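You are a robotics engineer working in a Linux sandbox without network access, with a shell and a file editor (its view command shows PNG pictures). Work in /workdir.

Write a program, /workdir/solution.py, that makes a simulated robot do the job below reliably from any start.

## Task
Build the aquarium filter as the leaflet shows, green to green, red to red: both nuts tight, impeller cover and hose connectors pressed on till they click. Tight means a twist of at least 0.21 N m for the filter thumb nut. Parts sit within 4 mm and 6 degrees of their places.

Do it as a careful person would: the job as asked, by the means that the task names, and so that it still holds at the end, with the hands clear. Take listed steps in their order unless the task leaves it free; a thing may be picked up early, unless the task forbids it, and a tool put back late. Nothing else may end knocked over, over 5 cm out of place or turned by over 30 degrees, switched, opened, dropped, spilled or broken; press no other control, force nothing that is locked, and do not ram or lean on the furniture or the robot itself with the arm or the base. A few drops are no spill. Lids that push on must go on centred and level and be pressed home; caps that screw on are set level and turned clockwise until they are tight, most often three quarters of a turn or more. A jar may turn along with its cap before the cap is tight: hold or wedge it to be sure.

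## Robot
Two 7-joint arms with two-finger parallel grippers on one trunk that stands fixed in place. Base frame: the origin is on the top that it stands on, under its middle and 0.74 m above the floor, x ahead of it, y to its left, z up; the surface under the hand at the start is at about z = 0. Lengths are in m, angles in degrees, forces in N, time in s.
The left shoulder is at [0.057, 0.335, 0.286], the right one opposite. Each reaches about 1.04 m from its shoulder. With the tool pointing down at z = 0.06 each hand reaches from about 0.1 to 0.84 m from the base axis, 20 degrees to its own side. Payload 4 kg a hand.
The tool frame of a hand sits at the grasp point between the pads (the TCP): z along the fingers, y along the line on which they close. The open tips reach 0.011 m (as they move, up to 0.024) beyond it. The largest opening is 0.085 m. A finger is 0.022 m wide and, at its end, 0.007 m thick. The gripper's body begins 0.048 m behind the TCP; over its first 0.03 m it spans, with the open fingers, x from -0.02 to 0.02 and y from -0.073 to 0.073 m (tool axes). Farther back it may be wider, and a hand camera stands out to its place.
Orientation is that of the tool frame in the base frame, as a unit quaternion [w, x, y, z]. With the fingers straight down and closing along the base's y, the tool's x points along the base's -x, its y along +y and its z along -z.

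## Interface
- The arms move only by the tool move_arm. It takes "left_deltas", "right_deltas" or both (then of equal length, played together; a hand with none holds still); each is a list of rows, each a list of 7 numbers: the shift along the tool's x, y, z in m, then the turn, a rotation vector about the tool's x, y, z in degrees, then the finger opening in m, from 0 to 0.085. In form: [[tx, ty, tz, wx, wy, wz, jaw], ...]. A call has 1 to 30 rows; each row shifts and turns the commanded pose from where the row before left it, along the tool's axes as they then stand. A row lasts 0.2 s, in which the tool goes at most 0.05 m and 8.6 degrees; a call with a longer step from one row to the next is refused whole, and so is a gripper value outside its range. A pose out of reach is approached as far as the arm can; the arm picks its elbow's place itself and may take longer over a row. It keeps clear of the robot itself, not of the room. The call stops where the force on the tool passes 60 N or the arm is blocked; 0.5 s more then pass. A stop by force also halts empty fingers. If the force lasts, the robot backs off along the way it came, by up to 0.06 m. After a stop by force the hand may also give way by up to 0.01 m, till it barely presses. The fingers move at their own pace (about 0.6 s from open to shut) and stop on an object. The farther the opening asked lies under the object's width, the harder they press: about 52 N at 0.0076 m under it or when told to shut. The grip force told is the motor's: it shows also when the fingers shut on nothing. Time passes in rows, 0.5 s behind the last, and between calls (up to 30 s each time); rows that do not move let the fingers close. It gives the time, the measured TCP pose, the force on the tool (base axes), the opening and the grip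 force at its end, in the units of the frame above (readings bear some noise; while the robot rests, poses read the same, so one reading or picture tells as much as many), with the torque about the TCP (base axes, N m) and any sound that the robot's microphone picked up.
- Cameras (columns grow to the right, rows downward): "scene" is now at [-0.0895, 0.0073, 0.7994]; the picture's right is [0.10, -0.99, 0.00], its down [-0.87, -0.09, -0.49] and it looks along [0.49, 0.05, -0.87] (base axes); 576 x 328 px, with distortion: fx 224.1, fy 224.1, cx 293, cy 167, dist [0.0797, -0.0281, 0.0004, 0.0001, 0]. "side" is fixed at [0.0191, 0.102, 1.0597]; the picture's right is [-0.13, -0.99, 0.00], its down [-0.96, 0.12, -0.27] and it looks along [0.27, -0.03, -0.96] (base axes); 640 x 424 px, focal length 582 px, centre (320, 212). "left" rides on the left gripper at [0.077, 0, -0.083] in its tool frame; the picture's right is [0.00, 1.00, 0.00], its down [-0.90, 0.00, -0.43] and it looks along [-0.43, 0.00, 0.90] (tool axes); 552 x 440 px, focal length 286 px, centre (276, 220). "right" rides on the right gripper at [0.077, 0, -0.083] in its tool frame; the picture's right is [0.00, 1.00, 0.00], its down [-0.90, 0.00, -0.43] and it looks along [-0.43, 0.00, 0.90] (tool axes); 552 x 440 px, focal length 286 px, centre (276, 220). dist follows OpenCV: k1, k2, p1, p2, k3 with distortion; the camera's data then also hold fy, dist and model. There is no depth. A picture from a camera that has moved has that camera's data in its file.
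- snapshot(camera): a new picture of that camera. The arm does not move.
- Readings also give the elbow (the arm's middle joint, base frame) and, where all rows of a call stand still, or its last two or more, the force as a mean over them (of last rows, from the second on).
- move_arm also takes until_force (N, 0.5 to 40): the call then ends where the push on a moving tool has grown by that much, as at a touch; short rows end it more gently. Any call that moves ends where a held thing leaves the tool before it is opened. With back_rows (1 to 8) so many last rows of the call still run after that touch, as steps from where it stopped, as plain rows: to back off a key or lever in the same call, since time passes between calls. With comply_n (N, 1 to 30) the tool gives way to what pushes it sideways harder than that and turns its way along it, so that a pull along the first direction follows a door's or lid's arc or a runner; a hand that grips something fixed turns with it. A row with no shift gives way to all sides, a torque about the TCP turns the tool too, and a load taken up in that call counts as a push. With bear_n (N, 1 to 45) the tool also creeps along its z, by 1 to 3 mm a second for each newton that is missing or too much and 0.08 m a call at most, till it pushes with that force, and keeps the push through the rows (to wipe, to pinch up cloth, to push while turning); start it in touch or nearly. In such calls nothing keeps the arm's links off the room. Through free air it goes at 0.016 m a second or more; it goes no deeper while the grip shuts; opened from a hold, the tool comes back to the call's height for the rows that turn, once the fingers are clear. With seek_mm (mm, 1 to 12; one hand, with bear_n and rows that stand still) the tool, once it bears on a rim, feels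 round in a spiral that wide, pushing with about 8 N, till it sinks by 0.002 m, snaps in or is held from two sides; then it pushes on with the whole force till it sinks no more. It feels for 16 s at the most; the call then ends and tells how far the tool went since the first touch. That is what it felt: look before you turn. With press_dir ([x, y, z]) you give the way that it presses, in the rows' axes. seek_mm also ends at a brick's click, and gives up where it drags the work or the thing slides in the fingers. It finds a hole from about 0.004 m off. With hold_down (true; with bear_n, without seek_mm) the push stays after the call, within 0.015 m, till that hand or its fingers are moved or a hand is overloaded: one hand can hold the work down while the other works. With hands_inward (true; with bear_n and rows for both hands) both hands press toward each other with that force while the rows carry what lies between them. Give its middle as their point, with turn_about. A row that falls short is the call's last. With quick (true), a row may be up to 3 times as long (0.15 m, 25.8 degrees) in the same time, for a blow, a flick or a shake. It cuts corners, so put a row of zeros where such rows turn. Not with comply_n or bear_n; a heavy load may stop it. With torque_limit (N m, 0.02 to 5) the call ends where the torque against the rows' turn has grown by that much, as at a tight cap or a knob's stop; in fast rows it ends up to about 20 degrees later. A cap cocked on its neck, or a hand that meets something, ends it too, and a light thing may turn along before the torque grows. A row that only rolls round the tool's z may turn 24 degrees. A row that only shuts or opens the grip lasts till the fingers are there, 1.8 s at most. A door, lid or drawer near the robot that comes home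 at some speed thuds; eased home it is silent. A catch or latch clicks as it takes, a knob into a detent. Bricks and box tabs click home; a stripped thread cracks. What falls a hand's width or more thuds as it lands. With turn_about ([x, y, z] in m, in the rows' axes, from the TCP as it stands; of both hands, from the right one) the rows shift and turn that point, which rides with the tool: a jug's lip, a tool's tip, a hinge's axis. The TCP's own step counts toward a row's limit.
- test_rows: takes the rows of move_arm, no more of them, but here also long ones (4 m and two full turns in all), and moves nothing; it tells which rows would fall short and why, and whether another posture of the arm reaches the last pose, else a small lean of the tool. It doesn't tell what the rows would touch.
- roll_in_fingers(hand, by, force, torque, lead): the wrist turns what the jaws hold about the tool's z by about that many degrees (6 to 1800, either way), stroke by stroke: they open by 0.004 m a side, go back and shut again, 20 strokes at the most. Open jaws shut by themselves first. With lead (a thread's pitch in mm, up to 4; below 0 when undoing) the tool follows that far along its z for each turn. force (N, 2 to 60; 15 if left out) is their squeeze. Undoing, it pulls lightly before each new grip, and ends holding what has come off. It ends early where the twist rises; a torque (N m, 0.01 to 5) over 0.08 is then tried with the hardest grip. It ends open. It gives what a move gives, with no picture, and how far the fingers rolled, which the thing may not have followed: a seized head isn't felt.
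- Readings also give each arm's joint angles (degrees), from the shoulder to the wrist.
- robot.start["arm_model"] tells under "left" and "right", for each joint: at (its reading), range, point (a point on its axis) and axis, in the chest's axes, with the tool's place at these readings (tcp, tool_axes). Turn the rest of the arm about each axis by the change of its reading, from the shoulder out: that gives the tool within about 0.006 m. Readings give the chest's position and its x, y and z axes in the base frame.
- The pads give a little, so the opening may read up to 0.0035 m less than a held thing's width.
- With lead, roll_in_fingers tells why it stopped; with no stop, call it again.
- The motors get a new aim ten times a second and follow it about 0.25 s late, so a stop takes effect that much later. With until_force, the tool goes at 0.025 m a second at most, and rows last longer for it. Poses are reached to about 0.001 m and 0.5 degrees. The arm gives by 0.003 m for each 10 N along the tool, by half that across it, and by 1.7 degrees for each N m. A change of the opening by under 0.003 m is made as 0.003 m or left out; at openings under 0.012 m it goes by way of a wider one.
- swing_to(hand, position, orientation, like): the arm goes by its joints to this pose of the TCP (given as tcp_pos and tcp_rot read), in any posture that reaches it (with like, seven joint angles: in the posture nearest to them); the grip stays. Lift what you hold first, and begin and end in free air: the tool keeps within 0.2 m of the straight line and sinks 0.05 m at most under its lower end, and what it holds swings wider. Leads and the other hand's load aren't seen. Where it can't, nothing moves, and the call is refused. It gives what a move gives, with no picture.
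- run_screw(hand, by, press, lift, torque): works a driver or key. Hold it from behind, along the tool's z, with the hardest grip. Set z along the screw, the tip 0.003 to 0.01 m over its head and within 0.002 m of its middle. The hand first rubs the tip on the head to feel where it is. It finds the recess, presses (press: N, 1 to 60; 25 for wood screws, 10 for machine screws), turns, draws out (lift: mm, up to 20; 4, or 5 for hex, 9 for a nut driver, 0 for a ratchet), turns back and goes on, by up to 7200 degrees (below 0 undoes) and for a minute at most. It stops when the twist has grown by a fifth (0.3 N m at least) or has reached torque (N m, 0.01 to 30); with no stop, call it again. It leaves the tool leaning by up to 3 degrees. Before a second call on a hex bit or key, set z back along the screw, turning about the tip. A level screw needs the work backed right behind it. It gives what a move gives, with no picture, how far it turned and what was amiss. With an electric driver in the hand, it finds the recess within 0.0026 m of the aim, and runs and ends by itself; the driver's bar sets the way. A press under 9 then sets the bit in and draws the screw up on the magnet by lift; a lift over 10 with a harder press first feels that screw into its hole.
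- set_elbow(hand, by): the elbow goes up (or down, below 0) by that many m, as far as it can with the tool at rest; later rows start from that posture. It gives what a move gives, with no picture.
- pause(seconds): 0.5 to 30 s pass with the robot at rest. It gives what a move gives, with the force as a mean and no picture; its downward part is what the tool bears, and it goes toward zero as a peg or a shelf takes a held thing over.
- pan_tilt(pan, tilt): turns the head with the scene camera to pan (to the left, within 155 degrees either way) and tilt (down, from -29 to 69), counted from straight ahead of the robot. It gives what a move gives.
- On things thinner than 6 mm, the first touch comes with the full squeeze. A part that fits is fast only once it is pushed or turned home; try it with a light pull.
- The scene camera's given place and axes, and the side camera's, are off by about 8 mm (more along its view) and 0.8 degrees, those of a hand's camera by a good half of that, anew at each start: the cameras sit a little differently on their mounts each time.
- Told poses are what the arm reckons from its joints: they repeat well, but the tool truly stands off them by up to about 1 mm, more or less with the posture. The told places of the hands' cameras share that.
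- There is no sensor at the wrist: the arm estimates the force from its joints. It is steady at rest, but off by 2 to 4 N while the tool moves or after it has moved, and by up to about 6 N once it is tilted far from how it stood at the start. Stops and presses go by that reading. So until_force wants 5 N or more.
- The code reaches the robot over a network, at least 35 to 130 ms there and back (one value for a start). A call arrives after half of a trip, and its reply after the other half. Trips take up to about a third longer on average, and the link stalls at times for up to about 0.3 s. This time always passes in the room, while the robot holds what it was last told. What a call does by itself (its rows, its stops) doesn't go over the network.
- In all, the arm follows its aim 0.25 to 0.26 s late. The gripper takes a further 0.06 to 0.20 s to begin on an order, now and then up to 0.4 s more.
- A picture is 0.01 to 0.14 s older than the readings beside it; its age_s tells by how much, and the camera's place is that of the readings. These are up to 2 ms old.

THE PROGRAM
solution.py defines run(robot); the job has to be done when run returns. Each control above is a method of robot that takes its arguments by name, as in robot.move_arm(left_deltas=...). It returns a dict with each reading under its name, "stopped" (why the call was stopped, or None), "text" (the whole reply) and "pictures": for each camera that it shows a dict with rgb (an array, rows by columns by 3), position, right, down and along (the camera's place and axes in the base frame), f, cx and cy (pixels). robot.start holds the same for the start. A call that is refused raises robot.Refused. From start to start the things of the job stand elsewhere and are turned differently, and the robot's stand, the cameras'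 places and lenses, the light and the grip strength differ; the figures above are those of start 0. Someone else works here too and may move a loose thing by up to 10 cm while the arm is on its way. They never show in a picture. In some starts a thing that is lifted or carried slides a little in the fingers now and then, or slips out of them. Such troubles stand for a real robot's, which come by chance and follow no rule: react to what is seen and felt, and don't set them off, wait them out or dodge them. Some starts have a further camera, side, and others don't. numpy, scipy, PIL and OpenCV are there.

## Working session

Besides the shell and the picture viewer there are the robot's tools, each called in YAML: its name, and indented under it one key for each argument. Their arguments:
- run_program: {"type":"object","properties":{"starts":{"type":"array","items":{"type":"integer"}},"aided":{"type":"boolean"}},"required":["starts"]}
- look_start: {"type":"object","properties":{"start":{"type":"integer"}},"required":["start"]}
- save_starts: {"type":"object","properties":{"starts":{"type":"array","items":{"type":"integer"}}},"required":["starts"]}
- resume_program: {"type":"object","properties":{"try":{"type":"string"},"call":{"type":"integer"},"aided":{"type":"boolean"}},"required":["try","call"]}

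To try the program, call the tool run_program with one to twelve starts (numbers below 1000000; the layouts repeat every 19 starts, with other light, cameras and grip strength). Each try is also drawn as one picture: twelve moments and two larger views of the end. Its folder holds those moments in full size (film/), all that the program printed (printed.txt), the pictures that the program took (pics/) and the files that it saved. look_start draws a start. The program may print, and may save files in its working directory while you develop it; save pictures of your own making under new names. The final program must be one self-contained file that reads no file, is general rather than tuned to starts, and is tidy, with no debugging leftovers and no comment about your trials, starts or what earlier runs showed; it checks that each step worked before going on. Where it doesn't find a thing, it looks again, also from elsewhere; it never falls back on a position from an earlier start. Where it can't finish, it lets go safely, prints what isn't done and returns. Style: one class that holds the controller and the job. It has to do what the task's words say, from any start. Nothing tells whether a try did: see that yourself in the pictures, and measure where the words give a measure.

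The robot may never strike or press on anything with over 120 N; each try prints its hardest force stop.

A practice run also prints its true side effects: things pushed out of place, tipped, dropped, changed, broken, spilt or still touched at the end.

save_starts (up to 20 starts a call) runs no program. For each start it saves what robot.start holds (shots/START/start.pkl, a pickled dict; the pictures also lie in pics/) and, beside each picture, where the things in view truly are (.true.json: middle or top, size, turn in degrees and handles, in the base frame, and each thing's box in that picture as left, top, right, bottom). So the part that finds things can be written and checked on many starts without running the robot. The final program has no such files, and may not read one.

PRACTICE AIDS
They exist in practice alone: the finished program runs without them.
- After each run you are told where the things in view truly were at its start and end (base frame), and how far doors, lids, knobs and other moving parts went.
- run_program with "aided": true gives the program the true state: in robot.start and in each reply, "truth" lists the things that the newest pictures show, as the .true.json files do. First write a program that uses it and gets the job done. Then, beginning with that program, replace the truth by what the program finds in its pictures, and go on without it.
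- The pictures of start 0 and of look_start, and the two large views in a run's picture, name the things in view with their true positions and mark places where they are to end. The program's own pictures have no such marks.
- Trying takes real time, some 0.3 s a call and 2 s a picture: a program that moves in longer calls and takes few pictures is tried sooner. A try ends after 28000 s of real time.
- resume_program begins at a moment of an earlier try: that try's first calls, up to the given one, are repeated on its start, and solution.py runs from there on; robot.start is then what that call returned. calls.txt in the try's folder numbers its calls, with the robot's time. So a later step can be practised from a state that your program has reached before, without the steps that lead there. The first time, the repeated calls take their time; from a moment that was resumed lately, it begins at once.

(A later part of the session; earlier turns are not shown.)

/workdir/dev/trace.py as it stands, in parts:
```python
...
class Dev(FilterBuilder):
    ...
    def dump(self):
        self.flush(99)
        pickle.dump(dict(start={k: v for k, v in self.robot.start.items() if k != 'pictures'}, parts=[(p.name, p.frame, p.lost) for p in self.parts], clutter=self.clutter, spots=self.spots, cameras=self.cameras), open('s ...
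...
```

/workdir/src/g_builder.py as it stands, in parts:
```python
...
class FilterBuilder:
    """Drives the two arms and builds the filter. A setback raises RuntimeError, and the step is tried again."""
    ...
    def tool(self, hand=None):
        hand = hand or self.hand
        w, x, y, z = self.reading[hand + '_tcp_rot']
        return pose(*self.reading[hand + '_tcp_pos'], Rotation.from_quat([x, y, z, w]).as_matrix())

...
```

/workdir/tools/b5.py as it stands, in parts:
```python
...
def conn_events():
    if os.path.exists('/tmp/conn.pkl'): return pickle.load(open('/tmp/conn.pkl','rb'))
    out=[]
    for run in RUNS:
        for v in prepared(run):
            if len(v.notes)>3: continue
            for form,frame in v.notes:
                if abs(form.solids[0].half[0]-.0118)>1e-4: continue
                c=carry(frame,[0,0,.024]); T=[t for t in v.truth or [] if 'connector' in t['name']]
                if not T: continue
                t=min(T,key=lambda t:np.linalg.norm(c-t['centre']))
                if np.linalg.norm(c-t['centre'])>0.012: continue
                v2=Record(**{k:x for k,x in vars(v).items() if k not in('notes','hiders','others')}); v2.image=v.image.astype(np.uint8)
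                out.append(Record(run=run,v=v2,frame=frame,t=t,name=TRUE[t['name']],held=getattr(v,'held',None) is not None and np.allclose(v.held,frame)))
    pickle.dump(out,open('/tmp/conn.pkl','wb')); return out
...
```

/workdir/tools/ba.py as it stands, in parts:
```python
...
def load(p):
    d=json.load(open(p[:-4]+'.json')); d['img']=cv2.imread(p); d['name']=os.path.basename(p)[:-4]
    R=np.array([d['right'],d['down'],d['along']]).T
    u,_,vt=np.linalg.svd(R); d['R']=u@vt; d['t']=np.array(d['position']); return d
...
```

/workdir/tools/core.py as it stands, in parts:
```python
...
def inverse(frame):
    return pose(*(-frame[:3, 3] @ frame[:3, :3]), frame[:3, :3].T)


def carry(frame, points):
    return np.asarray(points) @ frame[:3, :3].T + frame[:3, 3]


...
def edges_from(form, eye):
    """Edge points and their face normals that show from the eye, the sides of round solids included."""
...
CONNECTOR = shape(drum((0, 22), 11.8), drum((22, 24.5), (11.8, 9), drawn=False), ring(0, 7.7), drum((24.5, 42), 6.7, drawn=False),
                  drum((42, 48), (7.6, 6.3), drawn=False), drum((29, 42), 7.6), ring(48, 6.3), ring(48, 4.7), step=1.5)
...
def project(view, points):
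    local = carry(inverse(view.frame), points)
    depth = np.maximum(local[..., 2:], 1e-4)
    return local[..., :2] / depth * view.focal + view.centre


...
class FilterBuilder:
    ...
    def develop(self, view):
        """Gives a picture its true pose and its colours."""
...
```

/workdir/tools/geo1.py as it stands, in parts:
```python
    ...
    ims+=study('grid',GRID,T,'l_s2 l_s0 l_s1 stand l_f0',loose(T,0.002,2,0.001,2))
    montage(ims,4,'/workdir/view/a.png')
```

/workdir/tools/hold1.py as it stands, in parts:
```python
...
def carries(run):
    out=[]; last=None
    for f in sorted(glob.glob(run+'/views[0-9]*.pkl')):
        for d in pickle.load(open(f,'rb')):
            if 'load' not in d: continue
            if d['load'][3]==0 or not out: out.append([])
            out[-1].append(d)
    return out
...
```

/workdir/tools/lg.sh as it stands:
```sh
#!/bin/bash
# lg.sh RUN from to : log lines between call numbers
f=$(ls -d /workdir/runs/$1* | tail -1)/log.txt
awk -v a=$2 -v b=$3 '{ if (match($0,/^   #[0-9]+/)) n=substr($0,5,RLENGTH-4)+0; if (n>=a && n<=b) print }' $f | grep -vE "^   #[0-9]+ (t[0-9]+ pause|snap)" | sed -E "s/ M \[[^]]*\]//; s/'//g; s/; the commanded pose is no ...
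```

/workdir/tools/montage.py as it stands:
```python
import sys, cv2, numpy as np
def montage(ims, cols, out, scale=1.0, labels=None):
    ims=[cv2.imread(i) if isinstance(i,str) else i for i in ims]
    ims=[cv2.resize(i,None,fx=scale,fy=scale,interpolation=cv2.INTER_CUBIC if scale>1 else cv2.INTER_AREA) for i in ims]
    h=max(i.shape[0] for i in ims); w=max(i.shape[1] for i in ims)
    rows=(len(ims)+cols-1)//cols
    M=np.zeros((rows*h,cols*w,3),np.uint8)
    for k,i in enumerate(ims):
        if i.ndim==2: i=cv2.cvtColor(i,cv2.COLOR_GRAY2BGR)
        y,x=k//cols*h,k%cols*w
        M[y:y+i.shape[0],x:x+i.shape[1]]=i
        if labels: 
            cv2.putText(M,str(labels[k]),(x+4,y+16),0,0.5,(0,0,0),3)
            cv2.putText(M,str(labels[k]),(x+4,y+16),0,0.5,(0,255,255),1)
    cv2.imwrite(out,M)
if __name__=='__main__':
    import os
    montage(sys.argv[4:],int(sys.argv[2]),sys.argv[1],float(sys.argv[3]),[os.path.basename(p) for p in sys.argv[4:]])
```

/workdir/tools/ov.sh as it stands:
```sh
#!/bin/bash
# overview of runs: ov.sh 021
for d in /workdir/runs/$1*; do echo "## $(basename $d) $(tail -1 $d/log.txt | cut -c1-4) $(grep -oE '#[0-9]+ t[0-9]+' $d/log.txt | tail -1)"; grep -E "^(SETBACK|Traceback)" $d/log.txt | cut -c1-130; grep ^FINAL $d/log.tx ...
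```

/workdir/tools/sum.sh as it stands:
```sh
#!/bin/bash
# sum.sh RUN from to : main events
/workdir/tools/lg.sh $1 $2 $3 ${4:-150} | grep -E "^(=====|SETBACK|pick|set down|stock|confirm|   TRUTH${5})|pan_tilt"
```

run_program:
  starts: [119,120,121,122,123,128]
  aided: true

```text
start 119: the program ran to its end; ended at 1446 s after 618 calls; force stops 0; side effects: none; picture: runs/027_start119/film.png
truly, at the start (base frame, m): filter case middle [0.192, -0.03, 0.06], turned -82.0 degrees; filter impeller middle [0.021, 0.163, 0.022], turned -97.0 degrees; filter grid middle [0.219, 0.234, 0.05], turned -106.0 degrees; filter grid middle [0.206, 0.191, 0.05], turned -106.0 degrees; black filter foam middle [0.397, 0.201, 0.045], turned 109.0 degrees; blue filter foam middle [0.298, 0.34, 0.045], turned 121.0 degrees; carbon cartridge middle [0.321, 0.033, 0.045], turned -97.0 degrees; filter lid middle [0.352, -0.132, 0.028], turned -89.0 degrees; impeller cover middle [0.073, -0.12, 0.017], turned 110.0 degrees; filter thumb nut middle [0.175, -0.225, 0.009], turned 77.0 degrees; filter thumb nut middle [0.286, -0.303, 0.009], turned -136.0 degrees; green hose connector middle [0.064, -0.232, 0.011], turned -13.0 degrees; red hose connector middle [0.223, -0.317, 0.011], turned 170.0 degrees; aquarium filter leaflet middle [0.533, -0.06, 0.133], turned -88.0 degrees; mailer leaflet middle [0.761, -0.07, 0.133], turned 90.0 degrees
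truly, at the end (base frame, m): filter case middle [0.194, -0.028, 0.06], turned -84.0 degrees; filter impeller middle [0.201, -0.098, 0.054], turned -144.0 degrees; filter grid middle [0.189, 0.024, 0.051], turned -84.0 degrees; filter grid middle [0.194, -0.028, 0.051], turned -84.0 degrees; black filter foam middle [0.185, 0.052, 0.051], turned 96.0 degrees; blue filter foam middle [0.191, -0.002, 0.051], turned 96.0 degrees; carbon cartridge middle [0.196, -0.053, 0.051], turned -84.0 degrees; filter lid middle [0.193, -0.028, 0.098], turned -84.0 degrees; impeller cover middle [0.201, -0.098, 0.077], turned 117.0 degrees; filter thumb nut middle [0.182, 0.082, 0.114], turned -50.0 degrees; filter thumb nut middle [0.206, -0.137, 0.115], turned -145.0 degrees; green hose connector middle [0.187, 0.03, 0.13], turned -70.0 degrees; red hose connector middle [0.2, -0.085, 0.13], turned 2.0 degrees; drip stand middle [0.205, 0.187, 0.013], turned -106.0 degrees; aquarium filter leaflet middle [0.533, -0.06, 0.133], turned -88.0 degrees
1 setbacks

start 120: the program ran to its end; ended at 1536 s after 674 calls; force stops 0; side effects: none; picture: runs/027_start120/film.png
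truly, at the start (base frame, m): filter case middle [0.298, -0.017, 0.06], turned -97.0 degrees; filter impeller middle [0.155, 0.107, 0.022], turned 110.0 degrees; filter grid middle [0.243, 0.319, 0.05], turned -102.0 degrees; filter grid middle [0.233, 0.275, 0.05], turned -102.0 degrees; black filter foam middle [0.464, 0.392, 0.045], turned 71.0 degrees; blue filter foam middle [0.397, 0.184, 0.045], turned -12.0 degrees; carbon cartridge middle [0.148, -0.015, 0.045], turned 120.0 degrees; filter lid middle [0.439, -0.056, 0.028], turned 89.0 degrees; impeller cover middle [0.06, -0.078, 0.017], turned -101.0 degrees; filter thumb nut middle [0.329, 0.142, 0.009], turned 4.0 degrees; filter thumb nut middle [0.308, -0.199, 0.009], turned 27.0 degrees; green hose connector middle [0.319, -0.266, 0.011], turned -160.0 degrees; red hose connector middle [0.367, -0.332, 0.011], turned 140.0 degrees; aquarium filter leaflet middle [0.625, -0.022, 0.133], turned -86.0 degrees; fountain crown middle [0.385, 0.418, 0.01], turned -90.0 degrees; drip stand middle [0.232, 0.27, 0.013], turned -102.0 degrees
truly, at the end (base frame, m): filter case middle [0.297, -0.016, 0.06], turned -97.0 degrees; filter impeller middle [0.29, -0.086, 0.054], turned 144.0 degrees; filter grid middle [0.296, -0.017, 0.051], turned 84.0 degrees; filter grid middle [0.303, 0.036, 0.051], turned -96.0 degrees; black filter foam middle [0.307, 0.062, 0.051], turned -96.0 degrees; blue filter foam middle [0.3, 0.009, 0.051], turned -96.0 degrees; carbon cartridge middle [0.294, -0.04, 0.051], turned 84.0 degrees; filter lid middle [0.297, -0.015, 0.098], turned -97.0 degrees; impeller cover middle [0.289, -0.086, 0.077], turned -78.0 degrees; filter thumb nut middle [0.31, 0.093, 0.114],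 turned -48.0 degrees; filter thumb nut middle [0.285, -0.125, 0.115], turned 87.0 degrees; green hose connector middle [0.304, 0.042, 0.13], turned -117.0 degrees; red hose connector middle [0.291, -0.073, 0.13], turned 141.0 degrees; drip stand middle [0.232, 0.27, 0.013], turned -102.0 degrees; aquarium filter leaflet middle [0.625, -0.022, 0.133], turned -86.0 degrees
2 setbacks

start 121: the program ran to its end; ended at 1779 s after 762 calls; force stops 1, the hardest at 60 N; side effects: none; picture: runs/027_start121/film.png
truly, at the start (base frame, m): filter case middle [0.282, -0.038, 0.06], turned -89.0 degrees; filter impeller middle [0.286, 0.234, 0.022], turned -158.0 degrees; filter grid middle [0.156, 0.25, 0.05], turned -62.0 degrees; filter grid middle [0.177, 0.211, 0.05], turned -62.0 degrees; black filter foam middle [0.411, 0.242, 0.045], turned 74.0 degrees; blue filter foam middle [0.404, 0.138, 0.045], turned -95.0 degrees; carbon cartridge middle [0.473, 0.048, 0.045], turned 103.0 degrees; filter lid middle [0.432, -0.126, 0.028], turned 72.0 degrees; impeller cover middle [0.094, -0.069, 0.017], turned 65.0 degrees; filter thumb nut middle [0.179, -0.131, 0.009], turned -26.0 degrees; filter thumb nut middle [0.409, -0.323, 0.009], turned -124.0 degrees; green hose connector middle [0.23, -0.267, 0.011], turned -34.0 degrees; red hose connector middle [0.159, -0.298, 0.011], turned -64.0 degrees; aquarium filter leaflet middle [0.631, -0.032, 0.133], turned -91.0 degrees; fountain crown middle [0.385, 0.368, 0.01], turned -90.0 degrees; drip stand middle [0.179, 0.207, 0.013], turned -62.0 degrees
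truly, at the end (base frame, m): filter case middle [0.282, -0.037, 0.06], turned -89.0 degrees; filter impeller middle [0.282, -0.107, 0.054], turned -90.0 degrees; filter grid middle [0.281, -0.038, 0.051], turned 91.0 degrees; filter grid middle [0.281, 0.015, 0.051], turned 91.0 degrees; black filter foam middle [0.279, 0.04, 0.051], turned -90.0 degrees; blue filter foam middle [0.281, -0.013, 0.051], turned -89.0 degrees; carbon cartridge middle [0.282, -0.062, 0.051], turned 90.0 degrees; filter lid middle [0.281, -0.037, 0.098], turned -89.0 degrees; impeller cover middle [0.283, -0.108, 0.077], turned 63.0 degrees; filter thumb nut middle [0.28, 0.073, 0.114], turned 141.0 degrees; filter thumb nut middle [0.283, -0.147, 0.115], turned -135.0 degrees; green hose connector middle [0.279, 0.021, 0.13], turned -28.0 degrees; red hose connector middle [0.283, -0.096, 0.131], turned 120.0 degrees; drip stand middle [0.179, 0.207, 0.013], turned -62.0 degrees; aquarium filter leaflet middle [0.631, -0.032, 0.133], turned -91.0 degrees
4 setbacks

start 122: the program ran to its end; ended at 1580 s after 675 calls; force stops 0; side effects: none; picture: runs/027_start122/film.png
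truly, at the start (base frame, m): filter case middle [0.177, -0.155, 0.06], turned -108.0 degrees; filter impeller middle [0.402, 0.121, 0.022], turned 111.0 degrees; filter grid middle [0.238, 0.185, 0.05], turned -86.0 degrees; filter grid middle [0.242, 0.14, 0.05], turned -86.0 degrees; black filter foam middle [0.115, 0.051, 0.045], turned -23.0 degrees; blue filter foam middle [0.399, -0.051, 0.045], turned 6.0 degrees; carbon cartridge middle [0.412, 0.194, 0.045], turned -78.0 degrees; filter lid middle [0.382, -0.266, 0.028], turned -79.0 degrees; impeller cover middle [0.14, -0.344, 0.017], turned 90.0 degrees; filter thumb nut middle [0.21, -0.33, 0.009], turned -49.0 degrees; filter thumb nut middle [0.264, -0.363, 0.009], turned -25.0 degrees; green hose connector middle [0.166, -0.449, 0.011], turned -124.0 degrees; red hose connector middle [0.292, -0.422, 0.011], turned -4.0 degrees; aquarium filter leaflet middle [0.579, -0.073, 0.133], turned -91.0 degrees
truly, at the end (base frame, m): filter case middle [0.212, -0.136, 0.06], turned -97.0 degrees; filter impeller middle [0.203, -0.206, 0.054], turned 83.0 degrees; filter grid middle [0.218, -0.084, 0.051], turned -97.0 degrees; filter grid middle [0.211, -0.137, 0.051], turned -97.0 degrees; black filter foam middle [0.219, -0.059, 0.051], turned 82.0 degrees; blue filter foam middle [0.214, -0.11, 0.051], turned 83.0 degrees; carbon cartridge middle [0.208, -0.16, 0.051], turned -97.0 degrees; filter lid middle [0.211, -0.136, 0.098], turned -97.0 degrees; impeller cover middle [0.203, -0.206, 0.077], turned -2.0 degrees; filter thumb nut middle [0.225, -0.027, 0.114], turned -11.0 degrees; filter thumb nut middle [0.198, -0.245, 0.115], turned -70.0 degrees; green hose connector middle [0.218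, -0.078, 0.13], turned 115.0 degrees; red hose connector middle [0.205, -0.194, 0.131], turned -68.0 degrees; drip stand middle [0.242, 0.137, 0.013], turned -86.0 degrees; fountain motor base middle [0.27, 0.67, 0.051], turned -90.0 degrees; aquarium filter leaflet middle [0.579, -0.073, 0.133], turned -91.0 degrees
3 setbacks

start 123: the program ran to its end; ended at 882 s after 312 calls; force stops 0; side effects: none; picture: runs/027_start123/film.png
truly, at the start (base frame, m): filter case middle [0.299, -0.121, 0.06], turned -80.0 degrees; filter impeller middle [0.254, 0.103, 0.022], turned 56.0 degrees; filter grid middle [0.209, 0.263, 0.05], turned -70.0 degrees; filter grid middle [0.225, 0.221, 0.05], turned -70.0 degrees; black filter foam middle [0.535, 0.236, 0.045], turned -95.0 degrees; blue filter foam middle [0.37, 0.19, 0.045], turned 131.0 degrees; carbon cartridge middle [0.446, 0.037, 0.045], turned -48.0 degrees; filter lid middle [0.446, -0.154, 0.028], turned -89.0 degrees; impeller cover middle [0.113, 0.016, 0.017], turned 139.0 degrees; filter thumb nut middle [0.161, -0.129, 0.009], turned 171.0 degrees; filter thumb nut middle [0.344, -0.298, 0.009], turned 164.0 degrees; green hose connector middle [0.268, -0.325, 0.011], turned -79.0 degrees; red hose connector middle [0.27, -0.425, 0.011], turned 97.0 degrees; aquarium filter leaflet middle [0.627, -0.113, 0.133], turned -85.0 degrees
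truly, at the end (base frame, m): filter case middle [0.299, -0.121, 0.06], turned -80.0 degrees; filter impeller middle [0.312, -0.19, 0.054], turned -20.0 degrees; filter grid middle [0.4, -0.439, 0.002], turned -92.0 degrees; filter grid middle [0.225, 0.221, 0.05], turned -70.0 degrees; black filter foam middle [0.535, 0.236, 0.045], turned -95.0 degrees; blue filter foam middle [0.37, 0.19, 0.045], turned 131.0 degrees; carbon cartridge middle [0.446, 0.037, 0.045], turned -48.0 degrees; filter lid middle [0.446, -0.154, 0.028], turned -89.0 degrees; impeller cover middle [0.312, -0.19, 0.077], turned 60.0 degrees; filter thumb nut middle [0.161, -0.129, 0.009], turned 171.0 degrees; filter thumb nut middle [0.344, -0.298, 0.009], turned 164.0 degrees; green hose connector middle [0.268, -0.325, 0.011], turned -79.0 degrees; red hose connector middle [0.27, -0.425, 0.011], turned 97.0 degrees; fountain motor base middle [0.32, 0.72, 0.051], turned -90.0 degrees
Stopped: there is no place to set the grid down. Not fitted: grid, grid, carbon cartridge, blue foam, black foam, lid, nut, nut, red connector, green connector.
9 setbacks

start 128: the program ran to its end; ended at 1719 s after 724 calls; force stops 0; side effects: none; picture: runs/027_start128/film.png
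truly, at the start (base frame, m): filter case middle [0.277, -0.032, 0.06], turned -90.0 degrees; filter impeller middle [0.143, -0.049, 0.022], turned 108.0 degrees; filter grid middle [0.342, 0.255, 0.05], turned -67.0 degrees; filter grid middle [0.36, 0.214, 0.05], turned -67.0 degrees; black filter foam middle [0.483, 0.093, 0.045], turned 89.0 degrees; blue filter foam middle [0.147, 0.155, 0.045], turned 8.0 degrees; carbon cartridge middle [0.397, 0.019, 0.045], turned -15.0 degrees; filter lid middle [0.407, -0.185, 0.028], turned -97.0 degrees; impeller cover middle [0.16, -0.277, 0.017], turned 173.0 degrees; filter thumb nut middle [0.29, -0.244, 0.009], turned -95.0 degrees; filter thumb nut middle [0.423, -0.352, 0.009], turned 76.0 degrees; green hose connector middle [0.263, -0.315, 0.011], turned -7.0 degrees; red hose connector middle [0.193, 0.027, 0.011], turned 76.0 degrees; drip stand middle [0.362, 0.209, 0.013], turned -67.0 degrees; aquarium filter leaflet middle [0.631, -0.04, 0.133], turned -90.0 degrees; fountain crown middle [0.385, 0.368, 0.01], turned -90.0 degrees
truly, at the end (base frame, m): filter case middle [0.278, -0.031, 0.06], turned -91.0 degrees; filter impeller middle [0.277, -0.102, 0.054], turned 89.0 degrees; filter grid middle [0.278, -0.032, 0.051], turned 89.0 degrees; filter grid middle [0.279, 0.022, 0.051], turned -91.0 degrees; black filter foam middle [0.281, 0.046, 0.051], turned -90.0 degrees; blue filter foam middle [0.279, -0.006, 0.051], turned 89.0 degrees; carbon cartridge middle [0.278, -0.055, 0.051], turned 89.0 degrees; filter lid middle [0.279, -0.031, 0.098], turned -91.0 degrees; impeller cover middle [0.277, -0.101, 0.077], turned -98.0 degrees; filter thumb nut middle [0.28, 0.079, 0.114], turned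 -60.0 degrees; filter thumb nut middle [0.276, -0.141, 0.115], turned 59.0 degrees; green hose connector middle [0.28, 0.027, 0.13], turned -60.0 degrees; red hose connector middle [0.278, -0.089, 0.13], turned 160.0 degrees; drip stand middle [0.362, 0.21, 0.013], turned -67.0 degrees; aquarium filter leaflet middle [0.631, -0.04, 0.133], turned -90.0 degrees
2 setbacks
```

```bash
cd /workdir && sed -i 's/grep ^FINAL $d\/log.txt/grep ^FINAL $d\/log.txt | sed -E "s,(impel|grid|carbo|blue |black|lid|nut|cover)\\([^)]*t[0-2]\\) ?,,g"/' tools/ov.sh; tools/ov.sh 027
```

```text
## 027_start119 END  #616 t1446
SETBACK #389 the nut catches on the rim
FINAL red c(57.3 0.0 130.0 t1) green(-58.4 -0.9 130.0 t0)
## 027_start120 END  #672 t1535
SETBACK #617 the green connector catches on the rim
SETBACK #647 the green connector is stuck
FINAL red c(57.3 1.0 130.0 t1) green(-58.4 -0.1 130.0 t1)
## 027_start121 END  #760 t1779
SETBACK #473 the red connector is askew in the fingers
SETBACK #550 the red connector does not click
SETBACK #573 the red connector does not click
SETBACK #598 the red connector does not click
FINAL red c(59.0 -0.0 131.0 t3) green(-58.0 -2.0 130.0 t2)
## 027_start122 END  #673 t1580
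SETBACK #276 the blue foam is stuck
SETBACK #334 the black foam is stuck
SETBACK #477 the hand fell short
FINAL red c(58.4 0.1 131.0 t1) green(-58.3 -1.1 130.0 t1)
## 027_start123 END  #310 t882
SETBACK #139 stopped in row 17 (right hand): the held thing left the tool; the commanded pose is now the measured one
SETBACK #178 there is no place to set the grid down
SETBACK #218 there is no place to set the grid down
SETBACK #234 there is no place to set the grid down
SETBACK #249 there is no place to set the grid down
SETBACK #264 there is no place to set the grid down
SETBACK #279 there is no place to set the grid down
SETBACK #294 there is no place to set the grid down
SETBACK #309 there is no place to set the grid down
FINAL 
## 027_start128 END  #722 t1719
SETBACK #508 the red connector is not where it was
SETBACK #607 the red connector catches on the rim
FINAL red c(58.0 1.0 130.0 t0) green(-58.0 1.0 130.0 t0)
```

```bash
cd /workdir && cat > tools/cl.sh <<'EOF'
#!/bin/bash
# compact log: cl.sh RUN from to [width]
/workdir/tools/lg.sh $1 $2 $3 400 | grep -vE " pause | snap |^convey| test " | sed -E 's/press_dir: \[[^]]*\], //; s/move_arm //; s/rows: [0-9]+, //; s/ t[0-9]+ / /; s/, -?0\.[0-9], -?0\.[0-9], -?0\.[0-9]\], jaw/], jaw/; s/ M \[[^]]*\]//; s/until_force: /u/; s/bear_n: /b/; s/sum: //; s/stopped in row [0-9]+ \(\w+ hand\): //; s/the force on the tool changed.*//; s/, / /g; s/^ +//' | cut -c1-${4:-150}
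EOF
chmod +x tools/cl.sh; tools/cl.sh 027_start119 380 389; echo; tools/cl.sh 027_start120 608 620; echo;  tools/cl.sh 027_start128 600 608; echo; tools/cl.sh 027_start122 274 276 220; tools/cl.sh 027_start122 474 477
```

```text
#380 l {[-0.2 -0.1 -15.0] jaw: 23.0} -> [177.7 79.4 182.6] F [-1.0 -0.3 -1.2] gap 27.2 22N   
load nut score 0.62 fill 0.99 n 69 tries 1 change (-0.10 0.07 0.00 | -0.04 0.39 0.00) ERR -0.4 0.5 0.7 tilt 1/0
track case score 0.75 fill 0.97 n 342 (0.29 -1.25 0.40 | -0.01 -0.01 -0.18) [191.1 -30.5 0.4 yaw -82.7 tilt 0.1] ERR -1.0 -0.4 0.4 tilt 0/0 
#383 l {u12 [-0.5 0.2 26.0] jaw: 23.0} -> [176.6 79.3 156.5] F [0.6 -0.8 1.7] gap 27.2 22N   
load nut score 0.62 fill 0.99 n 69 tries 1 change (-0.03 0.01 0.01 | -0.02 0.10 0.00) ERR 0.5 -0.4 1.3 tilt 0/1
track case score 0.75 fill 0.95 n 268 (0.19 0.06 0.75 | 0.00 0.00 0.01) [191.2 -30.7 0.7 yaw -82.7 tilt 0.1] ERR -0.9 -0.6 0.7 tilt 0/0 
#386 l {[0.1 0.2 4.0] jaw: 23.0} -> [176.8 78.9 152.6] F [-0.7 0.5 1.7] gap 27.2 22N   
at (0.38 -0.26 19.17 | -0.04 0.12 -0.07)
#387 l {u6 [0.2 0.0 12.2] jaw: 23.0} -> [177.3 78.9 147.8] F [-0.8 0.4 1.6] gap 27.2 22N STOP 
at (-0.11 -0.21 14.37 | -0.04 0.11 -0.19)
#388 l {[-0.1 -1.0 -4.0] jaw: 23.0} -> [177.1 79.6 152.4] F [-0.4 0.2 0.4] gap 27.2 22N   
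#389 l {u5 [0.2 0.0 10.0] jaw: 23.0} -> [177.1 79.5 143.6] F [0.1 -0.6 0.4] gap 27.2 21N STOP 
at (-0.09 -0.77 10.17 | 0.09 0.34 -0.07)
SETBACK #389 the nut catches on the rim

#608 l {u5 [-0.1 0.0 10.0] jaw: 5.0} -> [307.1 40.8 164.6] F [-1.0 0.2 0.3] gap 15.2 44N STOP 
#609 l {[-3.4 -0.0 -3.7] jaw: 5.0} -> [303.4 43.1 168.2] F [-1.1 -1.4 -1.1] gap 15.2 43N   
#610 l {u5 [-0.1 0.0 10.0] jaw: 5.0} -> [303.9 43.2 164.4] F [-1.6 0.1 0.9] gap 15.2 43N STOP 
#611 l {[2.6 -1.5 -3.9] jaw: 5.0} -> [306.5 42.2 168.9] F [-1.5 0.6 0.3] gap 15.2 43N   
#612 l {u5 [-0.1 0.0 10.0] jaw: 5.0} -> [306.8 42.5 164.3] F [-0.2 0.3 2.7] gap 15.2 43N STOP 
#613 l {[-1.7 2.9 -4.0] jaw: 5.0} -> [303.3 41.3 167.9] F [0.2 0.1 0.8] gap 15.2 43N   
#614 l {u5 [-0.1 0.0 10.0] jaw: 5.0} -> [304.4 41.3 162.0] F [1.7 0.9 1.0] gap 15.2 43N STOP 
#615 l {[0.9 -1.5 -4.3] jaw: 5.0} -> [305.3 42.3 166.3] F [-0.1 0.2 -0.7] gap 15.2 43N   
#616 l {b8 seek_mm: 3.5 [0.0 0.0 0.0] jaw: 5.0} -> [303.3 41.7 160.8] F [6.8 0.4 6.2] gap 15.2 44N  the left tool went since the first touch: [-0.002 
#617 l {u5 [-0.1 0.0 4.0] jaw: 5.0} -> [303.2 41.7 160.7] F [1.0 -1.1 0.3] gap 15.2 43N STOP 
at (0.03 0.32 8.39 | -0.33 0.58 0.03)
SETBACK #617 the green connector catches on the rim
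#619 l {u6 [0.3 -0.2 -21.2] jaw: 5.0} -> [303.3 41.7 160.9] F [0.7 -0.6 0.5] gap 15.2 43N STOP 
TRUTH #620 green hose connector now [0.303 0.043 0.137] -177.0 2 was [0.31 -0.261 0.024]
#620 l {[0.0 0.0 0.0] jaw: 22.2} -> [303.3 41.7 160.9] F [0.6 -1.1 0.0] gap 22.8 0N   

#600 l {[-0.3 -0.2 4.0] jaw: 5.0} -> [277.7 -89.3 170.1] F [-1.9 -0.6 -0.4] gap 15.2 38N   
at (-0.49 0.48 15.93 | 0.28 0.09 -0.25)
#601 l {u6 [0.1 0.0 11.7] jaw: 5.0} -> [277.4 -89.0 164.9] F [-1.9 -0.4 -0.2] gap 15.2 38N STOP 
at (-0.06 0.59 10.73 | 0.28 0.09 -0.25)
#602 l {[-0.9 -0.5 -4.0] jaw: 5.0} -> [277.4 -88.0 169.1] F [-1.0 -1.6 -1.8] gap 15.2 38N   
#603 l {u5 [0.1 0.0 10.0] jaw: 5.0} -> [277.8 -87.8 165.0] F [-1.0 -1.4 -0.8] gap 15.2 38N STOP 
#604 l {[1.7 1.0 -3.9] jaw: 5.0} -> [277.6 -89.8 169.0] F [-1.3 -0.7 -1.7] gap 15.2 38N   
#605 l {u5 [0.1 0.0 10.0] jaw: 5.0} -> [277.7 -89.8 165.0] F [-1.4 -0.4 0.2] gap 15.2 38N STOP 
#606 l {[-0.0 -1.0 -3.9] jaw: 5.0} -> [278.9 -89.4 168.7] F [-1.9 -1.1 -1.4] gap 15.2 38N   
#607 l {u5 [0.1 0.0 10.0] jaw: 5.0} -> [278.7 -89.3 161.4] F [-2.0 -1.1 -1.2] gap 15.2 38N STOP 
at (-0.67 -0.68 7.23 | -0.06 -0.24 -0.25)
SETBACK #607 the red connector catches on the rim

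#274 l {u8 [0.0 -0.0 22.0] jaw: 85.0} -> [398.6 -50.9 83.2] F [0.9 0.8 2.9] gap 85.3 0N   
#275 l {[0.0 0.0 0.0] jaw: 58.7} -> [399.3 -51.5 85.8] F [-0.2 -0.7 6.4] gap 59.8 6N   
#276 l {u15 [0.1 0.2 -30.0] jaw: 58.7} -> [398.9 -51.0 113.6] F [-0.9 0.4 -1.5] gap 58.8 0N STOP the held thing left the tool 
SETBACK #276 the blue foam is stuck
#474 l {[0.0 0.0 0.0] jaw: 49.2} -> [199.0 -245.4 137.8] F [-0.8 -0.4 0.0] gap 49.3 0N   
#475 l {[-0.2 0.1 -30.0] jaw: 49.2} -> [199.1 -244.8 164.4] F [-0.4 0.4 0.4] gap 49.3 0N  left hand out of reach approached as far as the arm can: row
#476 l {[-0.2 0.1 -30.0] jaw: 85.0} -> [199.0 -244.8 164.2] F [-0.4 0.4 0.3] gap 85.3 0N  left hand out of reach approached as far as the arm can: row
#477 l {[-0.3 0.1 -30.2] jaw: 85.0} -> [199.0 -244.8 164.1] F [-0.5 0.4 0.3] gap 85.3 0N  left hand out of reach approached as far as the arm can: row
SETBACK #477 the hand fell short
```

```bash
cd /workdir && tools/cl.sh 027_start120 586 591; echo; tools/cl.sh 027_start122 300 312 | grep -E "jaw: 58|^load" | head -4; tools/cl.sh 027_start122 333 334;  echo; tools/sum.sh 027_start121 440 660 150 "|load" | sed 's/connector //'; grep -n "passed 60\|force on the tool passed" runs/027_start121/log.txt | cut -c1-250
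```

```text
#586 l {u12 [0.4 0.5 25.9] jaw: 5.0} -> [304.6 41.8 172.7] F [-0.5 0.4 -0.3] gap 15.2 44N   
load green connector score 0.62 fill 0.60 n 85 tries 1 change (-0.05 -0.05 0.03 | -0.11 -0.02 -0.00) ERR 0.8 -1.1 1.9 tilt 0/0
track case score 0.73 fill 0.99 n 394 (-0.24 0.05 -0.16 | 0.04 0.00 -0.02) [297.5 -16.4 -0.2 yaw -96.4 tilt 0.3] ERR 0.5 -0.1 -0.2 tilt 0/0 
#589 l {[-0.1 -0.1 4.0] jaw: 5.0} -> [304.9 41.5 168.4] F [0.0 0.4 0.1] gap 15.2 43N   
at (-0.81 -0.19 16.09 | 0.07 -0.26 0.03)
#590 l {u6 [-0.1 0.0 11.9] jaw: 5.0} -> [304.8 42.0 164.3] F [0.2 0.5 -0.2] gap 15.2 44N STOP 
at (-0.42 -0.54 11.99 | 0.07 -0.26 0.03)
#591 l {[-0.5 -0.9 -4.0] jaw: 5.0} -> [304.7 42.9 168.6] F [-1.5 0.6 -1.6] gap 15.2 43N   

#301 l {[0.0 0.0 0.0] jaw: 58.7} -> [400.7 -52.7 86.5] F [-0.8 1.0 6.1] gap 60.5 6N   
#302 l {u15 [-0.1 -0.1 -30.0] jaw: 58.7} -> [399.6 -51.3 113.3] F [-1.1 0.2 0.9] gap 59.8 5N   
load blue foam score 0.74 fill 0.94 n 111 tries 1 change (-0.17 -0.01 3.55 | -0.00 0.07 -0.08) ERR 0.4 -0.1 -0.8 tilt 0/0
#306 l {[167.0 73.8 -89.4 -0.1 0.2 -77.2] jaw: 58.7} -> [212.5 -112.2 202.5] F [0.1 0.4 0.2] gap 59.8 5N   
#333 r {[0.0 0.0 0.0] jaw: 58.7} -> [116.3 50.4 88.5] F [0.5 1.2 6.3] gap 60.9 7N   
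#334 r {u15 [-7.9 0.0 -28.9] jaw: 58.7} -> [116.0 49.3 115.9] F [0.0 3.2 0.2] gap 58.8 0N STOP the held thing left the tool 
SETBACK #334 the black foam is stuck

load red score 0.50 fill 0.81 n 123 tries 2 change (-1.35 0.06 -0.26 | -0.06 1.70 -0.28) ERR -0.8 -0.1 -2.1 tilt 2/3
   TRUTH #449 red hose now [0.34, -0.411, 0.024] 62.0 0 was [0.25, -0.409, 0.011]
pick red right lean 0 fits cost 2.5 cpu 86
load red score 0.53 fill 0.80 n 89 tries 2 change (0.02 0.02 1.50 | 0.01 -0.12 0.00) ERR -0.5 -0.1 -0.6 tilt 0/0
load red score 0.39 fill 0.92 n 88 tries 2 change (-0.23 0.06 0.18 | -0.01 0.74 -0.00) ERR -1.3 -0.8 -1.2 tilt 0/0
load red score 0.33 fill 0.93 n 88 tries 2 change (-0.02 0.09 0.03 | -0.19 0.02 -0.05) ERR -1.0 -0.5 -0.6 tilt 1/1
SETBACK #473 the red is askew in the fingers
set down [370.3 -259.9 0.1 yaw -167.3 tilt 0.6]
   TRUTH #479 red hose now [0.37, -0.259, 0.024] 92.0 0 was [0.34, -0.411, 0.024]
stock 3s red [369.7 -259.7 0.0 yaw 0.0 tilt 0.0];
stock 3s red [369.9 -259.3 0.0 yaw -0.0 tilt 0.0];
pick red right lean 0 fits cost 2.1 cpu 96
load red score 0.55 fill 0.79 n 88 tries 2 change (-0.98 -0.01 1.14 | -0.01 0.57 0.00) ERR -0.6 0.5 -0.5 tilt 1/0
load red score 0.40 fill 0.89 n 87 tries 2 change (-1.65 0.10 1.59 | 0.03 2.05 -0.01) ERR -0.9 -1.5 -1.6 tilt 2/1
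load red score 0.39 fill 0.91 n 87 tries 2 change (-0.86 0.06 0.94 | -0.22 0.10 -0.09) ERR -0.8 -2.4 -2.6 tilt 0/3
SETBACK #550 the red does not click
load red score 0.44 fill 0.92 n 88 tries 2 change (0.24 -0.06 0.20 | 0.42 -1.36 -0.01) ERR -3.2 0.5 -2.9 tilt 2/5 BAD
load red score 0.41 fill 0.91 n 85 tries 2 change (-0.72 0.06 0.74 | 0.08 -0.33 0.01) ERR -3.5 -0.5 -4.4 tilt 1/4 BAD
SETBACK #573 the red does not click
load red score 0.52 fill 0.90 n 84 tries 2 change (0.62 0.05 0.86 | 0.08 -2.11 -0.05) ERR -0.4 -3.6 -5.0 tilt 2/6 BAD
load red score 0.49 fill 0.92 n 85 tries 2 change (-0.12 0.05 0.06 | -0.10 0.60 -0.03) ERR -0.3 -3.0 -4.9 tilt 1/4 BAD
SETBACK #598 the red does not click
set down [429.8 -140.0 0.1 yaw -149.8 tilt 0.5]
load red score 0.54 fill 0.64 n 86 tries 2 change (-0.33 -0.07 -0.06 | -0.11 0.91 -0.02) ERR -3.0 -2.2 -4.3 tilt 0/3 BAD
   TRUTH #608 red hose now [0.432, -0.139, 0.024] 153.0 0 was [0.37, -0.259, 0.024]
pick red right lean 0 fits cost 1.1 cpu 109
load red score 0.55 fill 0.64 n 89 tries 2 change (-1.20 0.04 1.98 | -0.04 1.92 0.01) ERR -2.0 0.1 -1.8 tilt 1/0
load red score 0.57 fill 0.87 n 88 tries 1 change (0.05 0.07 0.57 | 0.04 -0.15 -0.01) ERR -0.9 1.1 -1.4 tilt 1/2
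load red score 0.56 fill 0.90 n 89 tries 2 change (-0.99 0.07 1.03 | 0.01 1.03 -0.02) ERR -2.2 0.6 -2.7 tilt 1/2
804:   #573 t1460 move_arm r {'rows': 1, 'sum': [3.3, -3.5, -13.3, 0.0, 0.0, 0.0], 'jaw': 5.0} -> [286.0, -95.5, 163.5] F [0.9, 2.4, -0.5] M [-0.34, 0.26, 0.21] gap 15.2 48N STOP stops so far: 1, the hardest at 60 N | stopped in row 1 (right hand): t
```

```bash
cd /workdir && cat tools/hold2.py | head -30; cat tools/lib.py | head -20
```

```text
# replays the in-hand checks of recorded carries with the current code
from hold1 import *
res={}
for run in sorted(sum([glob.glob('/workdir/runs/%s*'%a) for a in sys.argv[1:]],[])):
    st=pickle.load(open(run+'/state.pkl','rb')); b=FilterBuilder(Record(start=st['start'])); b.cameras=st['cameras']; b.grasps=lambda:True
    for C in carries(run):
        name,hold,grip,_=C[0]['load']; part=Record(name=name,sort=KINDS[name],frame=None,lost=False); b.load=Record(part=part,hold=hold,grip=grip,score=0,hand=C[0]['hand']); txt=''; bad=False
        for d in C:
            t=true_centre(d)
            if 'held' not in d or not t: continue
            v=Record(**d); v.image=cv2.imdecode(v.image,1).astype(np.float32); b.parts=[part]+[Record(name=n,sort=KINDS[n],frame=f,lost=False) for n,f in v.others]; b.develop(v)
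            try: b.check_load(v)
            except RuntimeError as e: txt+=' ASKEW'
            e,e0=[(carry(f,part.sort.middle)-t['centre'])@v.tool[:3,:3]/MM for f in (part.frame,d['held'])]; bad|=np.abs(e).max()>2.7
            txt+=' #%d(%.1f %.1f %.1f|%.2f was %.1f %.1f)'%(v.n,*e,b.load.score,e0[0],e0[2])
            if d is not C[0]: res.setdefault((name[-9:],bool(grip.fits)),[]).append([e[0],e[2],e0[0],e0[2]])
        if bad: print(run[-8:],name,grip.lean,txt,flush=True)
for k,v in sorted(res.items()): print(k,len(v),'mean',np.mean(v,0).round(1),'sd',np.std(v,0).round(1))
import glob,os,sys,pickle,json
sys.path.insert(0,'/workdir/tools')
from montage import montage
SRC=''.join(open(f).read() for f in sorted(glob.glob('/workdir/src/[a-y]_*.py')))
if open('/workdir/tools/core.py').read()!=SRC: open('/workdir/tools/core.%d'%os.getpid(),'w').write(SRC); os.rename('/workdir/tools/core.%d'%os.getpid(),'/workdir/tools/core.py')
from core import *
import core
def draw(view,items,scale=2,crop=None,gain=1.3,hiders=True):
    im=np.clip(view.image[...,::-1],0,255)/255.; im=(255*im**(1/gain)).astype(np.uint8)
    pts=[]
    for form,frame in items:
        p=probe(form,frame,view,view.hiders if hiders else [],2)
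        if p is not None: pts.append((p.pixels,(p.weight*(np.abs(p.offset)<0.8)).max(1)))
    x0,y0,x1,y1=0,0,im.shape[1],im.shape[0]
    if crop and pts:
        a=np.concatenate([p for p,_ in pts]); c=(a.min(0)+a.max(0))/2; h=max(a.max(0)-a.min(0))/2+12
        x0,y0=c-h; scale=crop/(2*h); size=(crop,crop)
    else: size=(int(x1*scale),int(y1*scale))
    im=cv2.warpAffine(im,np.array([[scale,0,-x0*scale],[0,scale,-y0*scale]]),size,flags=cv2.INTER_CUBIC)
    for p,w in pts:
```

```bash
cd /workdir/tools && grep -n "def carries" -A14 hold1.py | head -30 && cat > conn1.py <<'EOF'
# mean picture of the connector in the fingers, warped to a common view by the hold known from the table
from hold1 import *
V=[]
for run in sorted(glob.glob('/workdir/runs/02[67]*')):
    st=pickle.load(open(run+'/state.pkl','rb')); b=FilterBuilder(Record(start=st['start'])); b.cameras=st['cameras']
    for C in carries(run):
        name,hold,grip,_=C[0]['load']
        if 'connector' in name and grip.fits:
            for k,d in enumerate(C[:3]):
                v=Record(**d); v.image=cv2.imdecode(v.image,1).astype(np.float32); b.develop(v); v.part=v.tool@hold; v.name=name; v.k=k; v.run=run[-12:]; v.grip=grip; v.hold0=hold; V.append(v)
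pickle.dump(V,open('/tmp/conn.pkl','wb')); print(len(V))
EOF
OMP_NUM_THREADS=1 python3 conn1.py && cat > conn2.py <<'EOF'
from lib import *
V=[v for v in pickle.load(open('/tmp/conn.pkl','rb')) if v.k==0]
# unwrap: the plane through the axis facing the camera does not hold the near surface, so use near generator profiles
ims=[]
for v in V[:40:5]:
    c=project(v,carry(v.part,[[0,0,0.024]]))[0]; s=5
    im=cv2.warpAffine(np.clip(v.image[...,::-1]*1.25,0,255).astype(np.uint8),np.array([[s,0,-(c[0]-28)*s],[0,s,-(c[1]-50)*s]]),(56*s,108*s),flags=cv2.INTER_CUBIC)
    e=edges_from(CONNECTOR,carry(inverse(v.part),v.frame[:3,3]))
    for p in project(v,carry(v.part,e[:,0])): cv2.circle(im,tuple(np.rint((p-c+(28,50))*s).astype(int).tolist()),1,(255,255,0),-1)
    ims.append(im)
cv2.imwrite('/workdir/view/a.png',np.hstack(ims[:5]))
EOF
python3 conn2.py
```

```text
5:def carries(run):
6-    out=[]; last=None
7-    for f in sorted(glob.glob(run+'/views[0-9]*.pkl')):
8-        for d in pickle.load(open(f,'rb')):
9-            if 'load' not in d: continue
10-            if d['load'][3]==0 or not out: out.append([])
11-            out[-1].append(d)
12-    return out
13-def true_centre(d):
14-    name=d['load'][0]; c=carry(d['tool']@d['load'][1],KINDS[name].middle); T=[t for t in d['truth'] or [] if TRUE.get(t['name'])==name]
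15-    return min(T,key=lambda t:np.linalg.norm(c-t['centre'])) if T else None
16-if __name__=='__main__':
17-  first={}
18-  for run in sorted(glob.glob('/workdir/runs/01[78]*')+glob.glob('/workdir/runs/02[12]*')):
19-    for C in carries(run):
91
```

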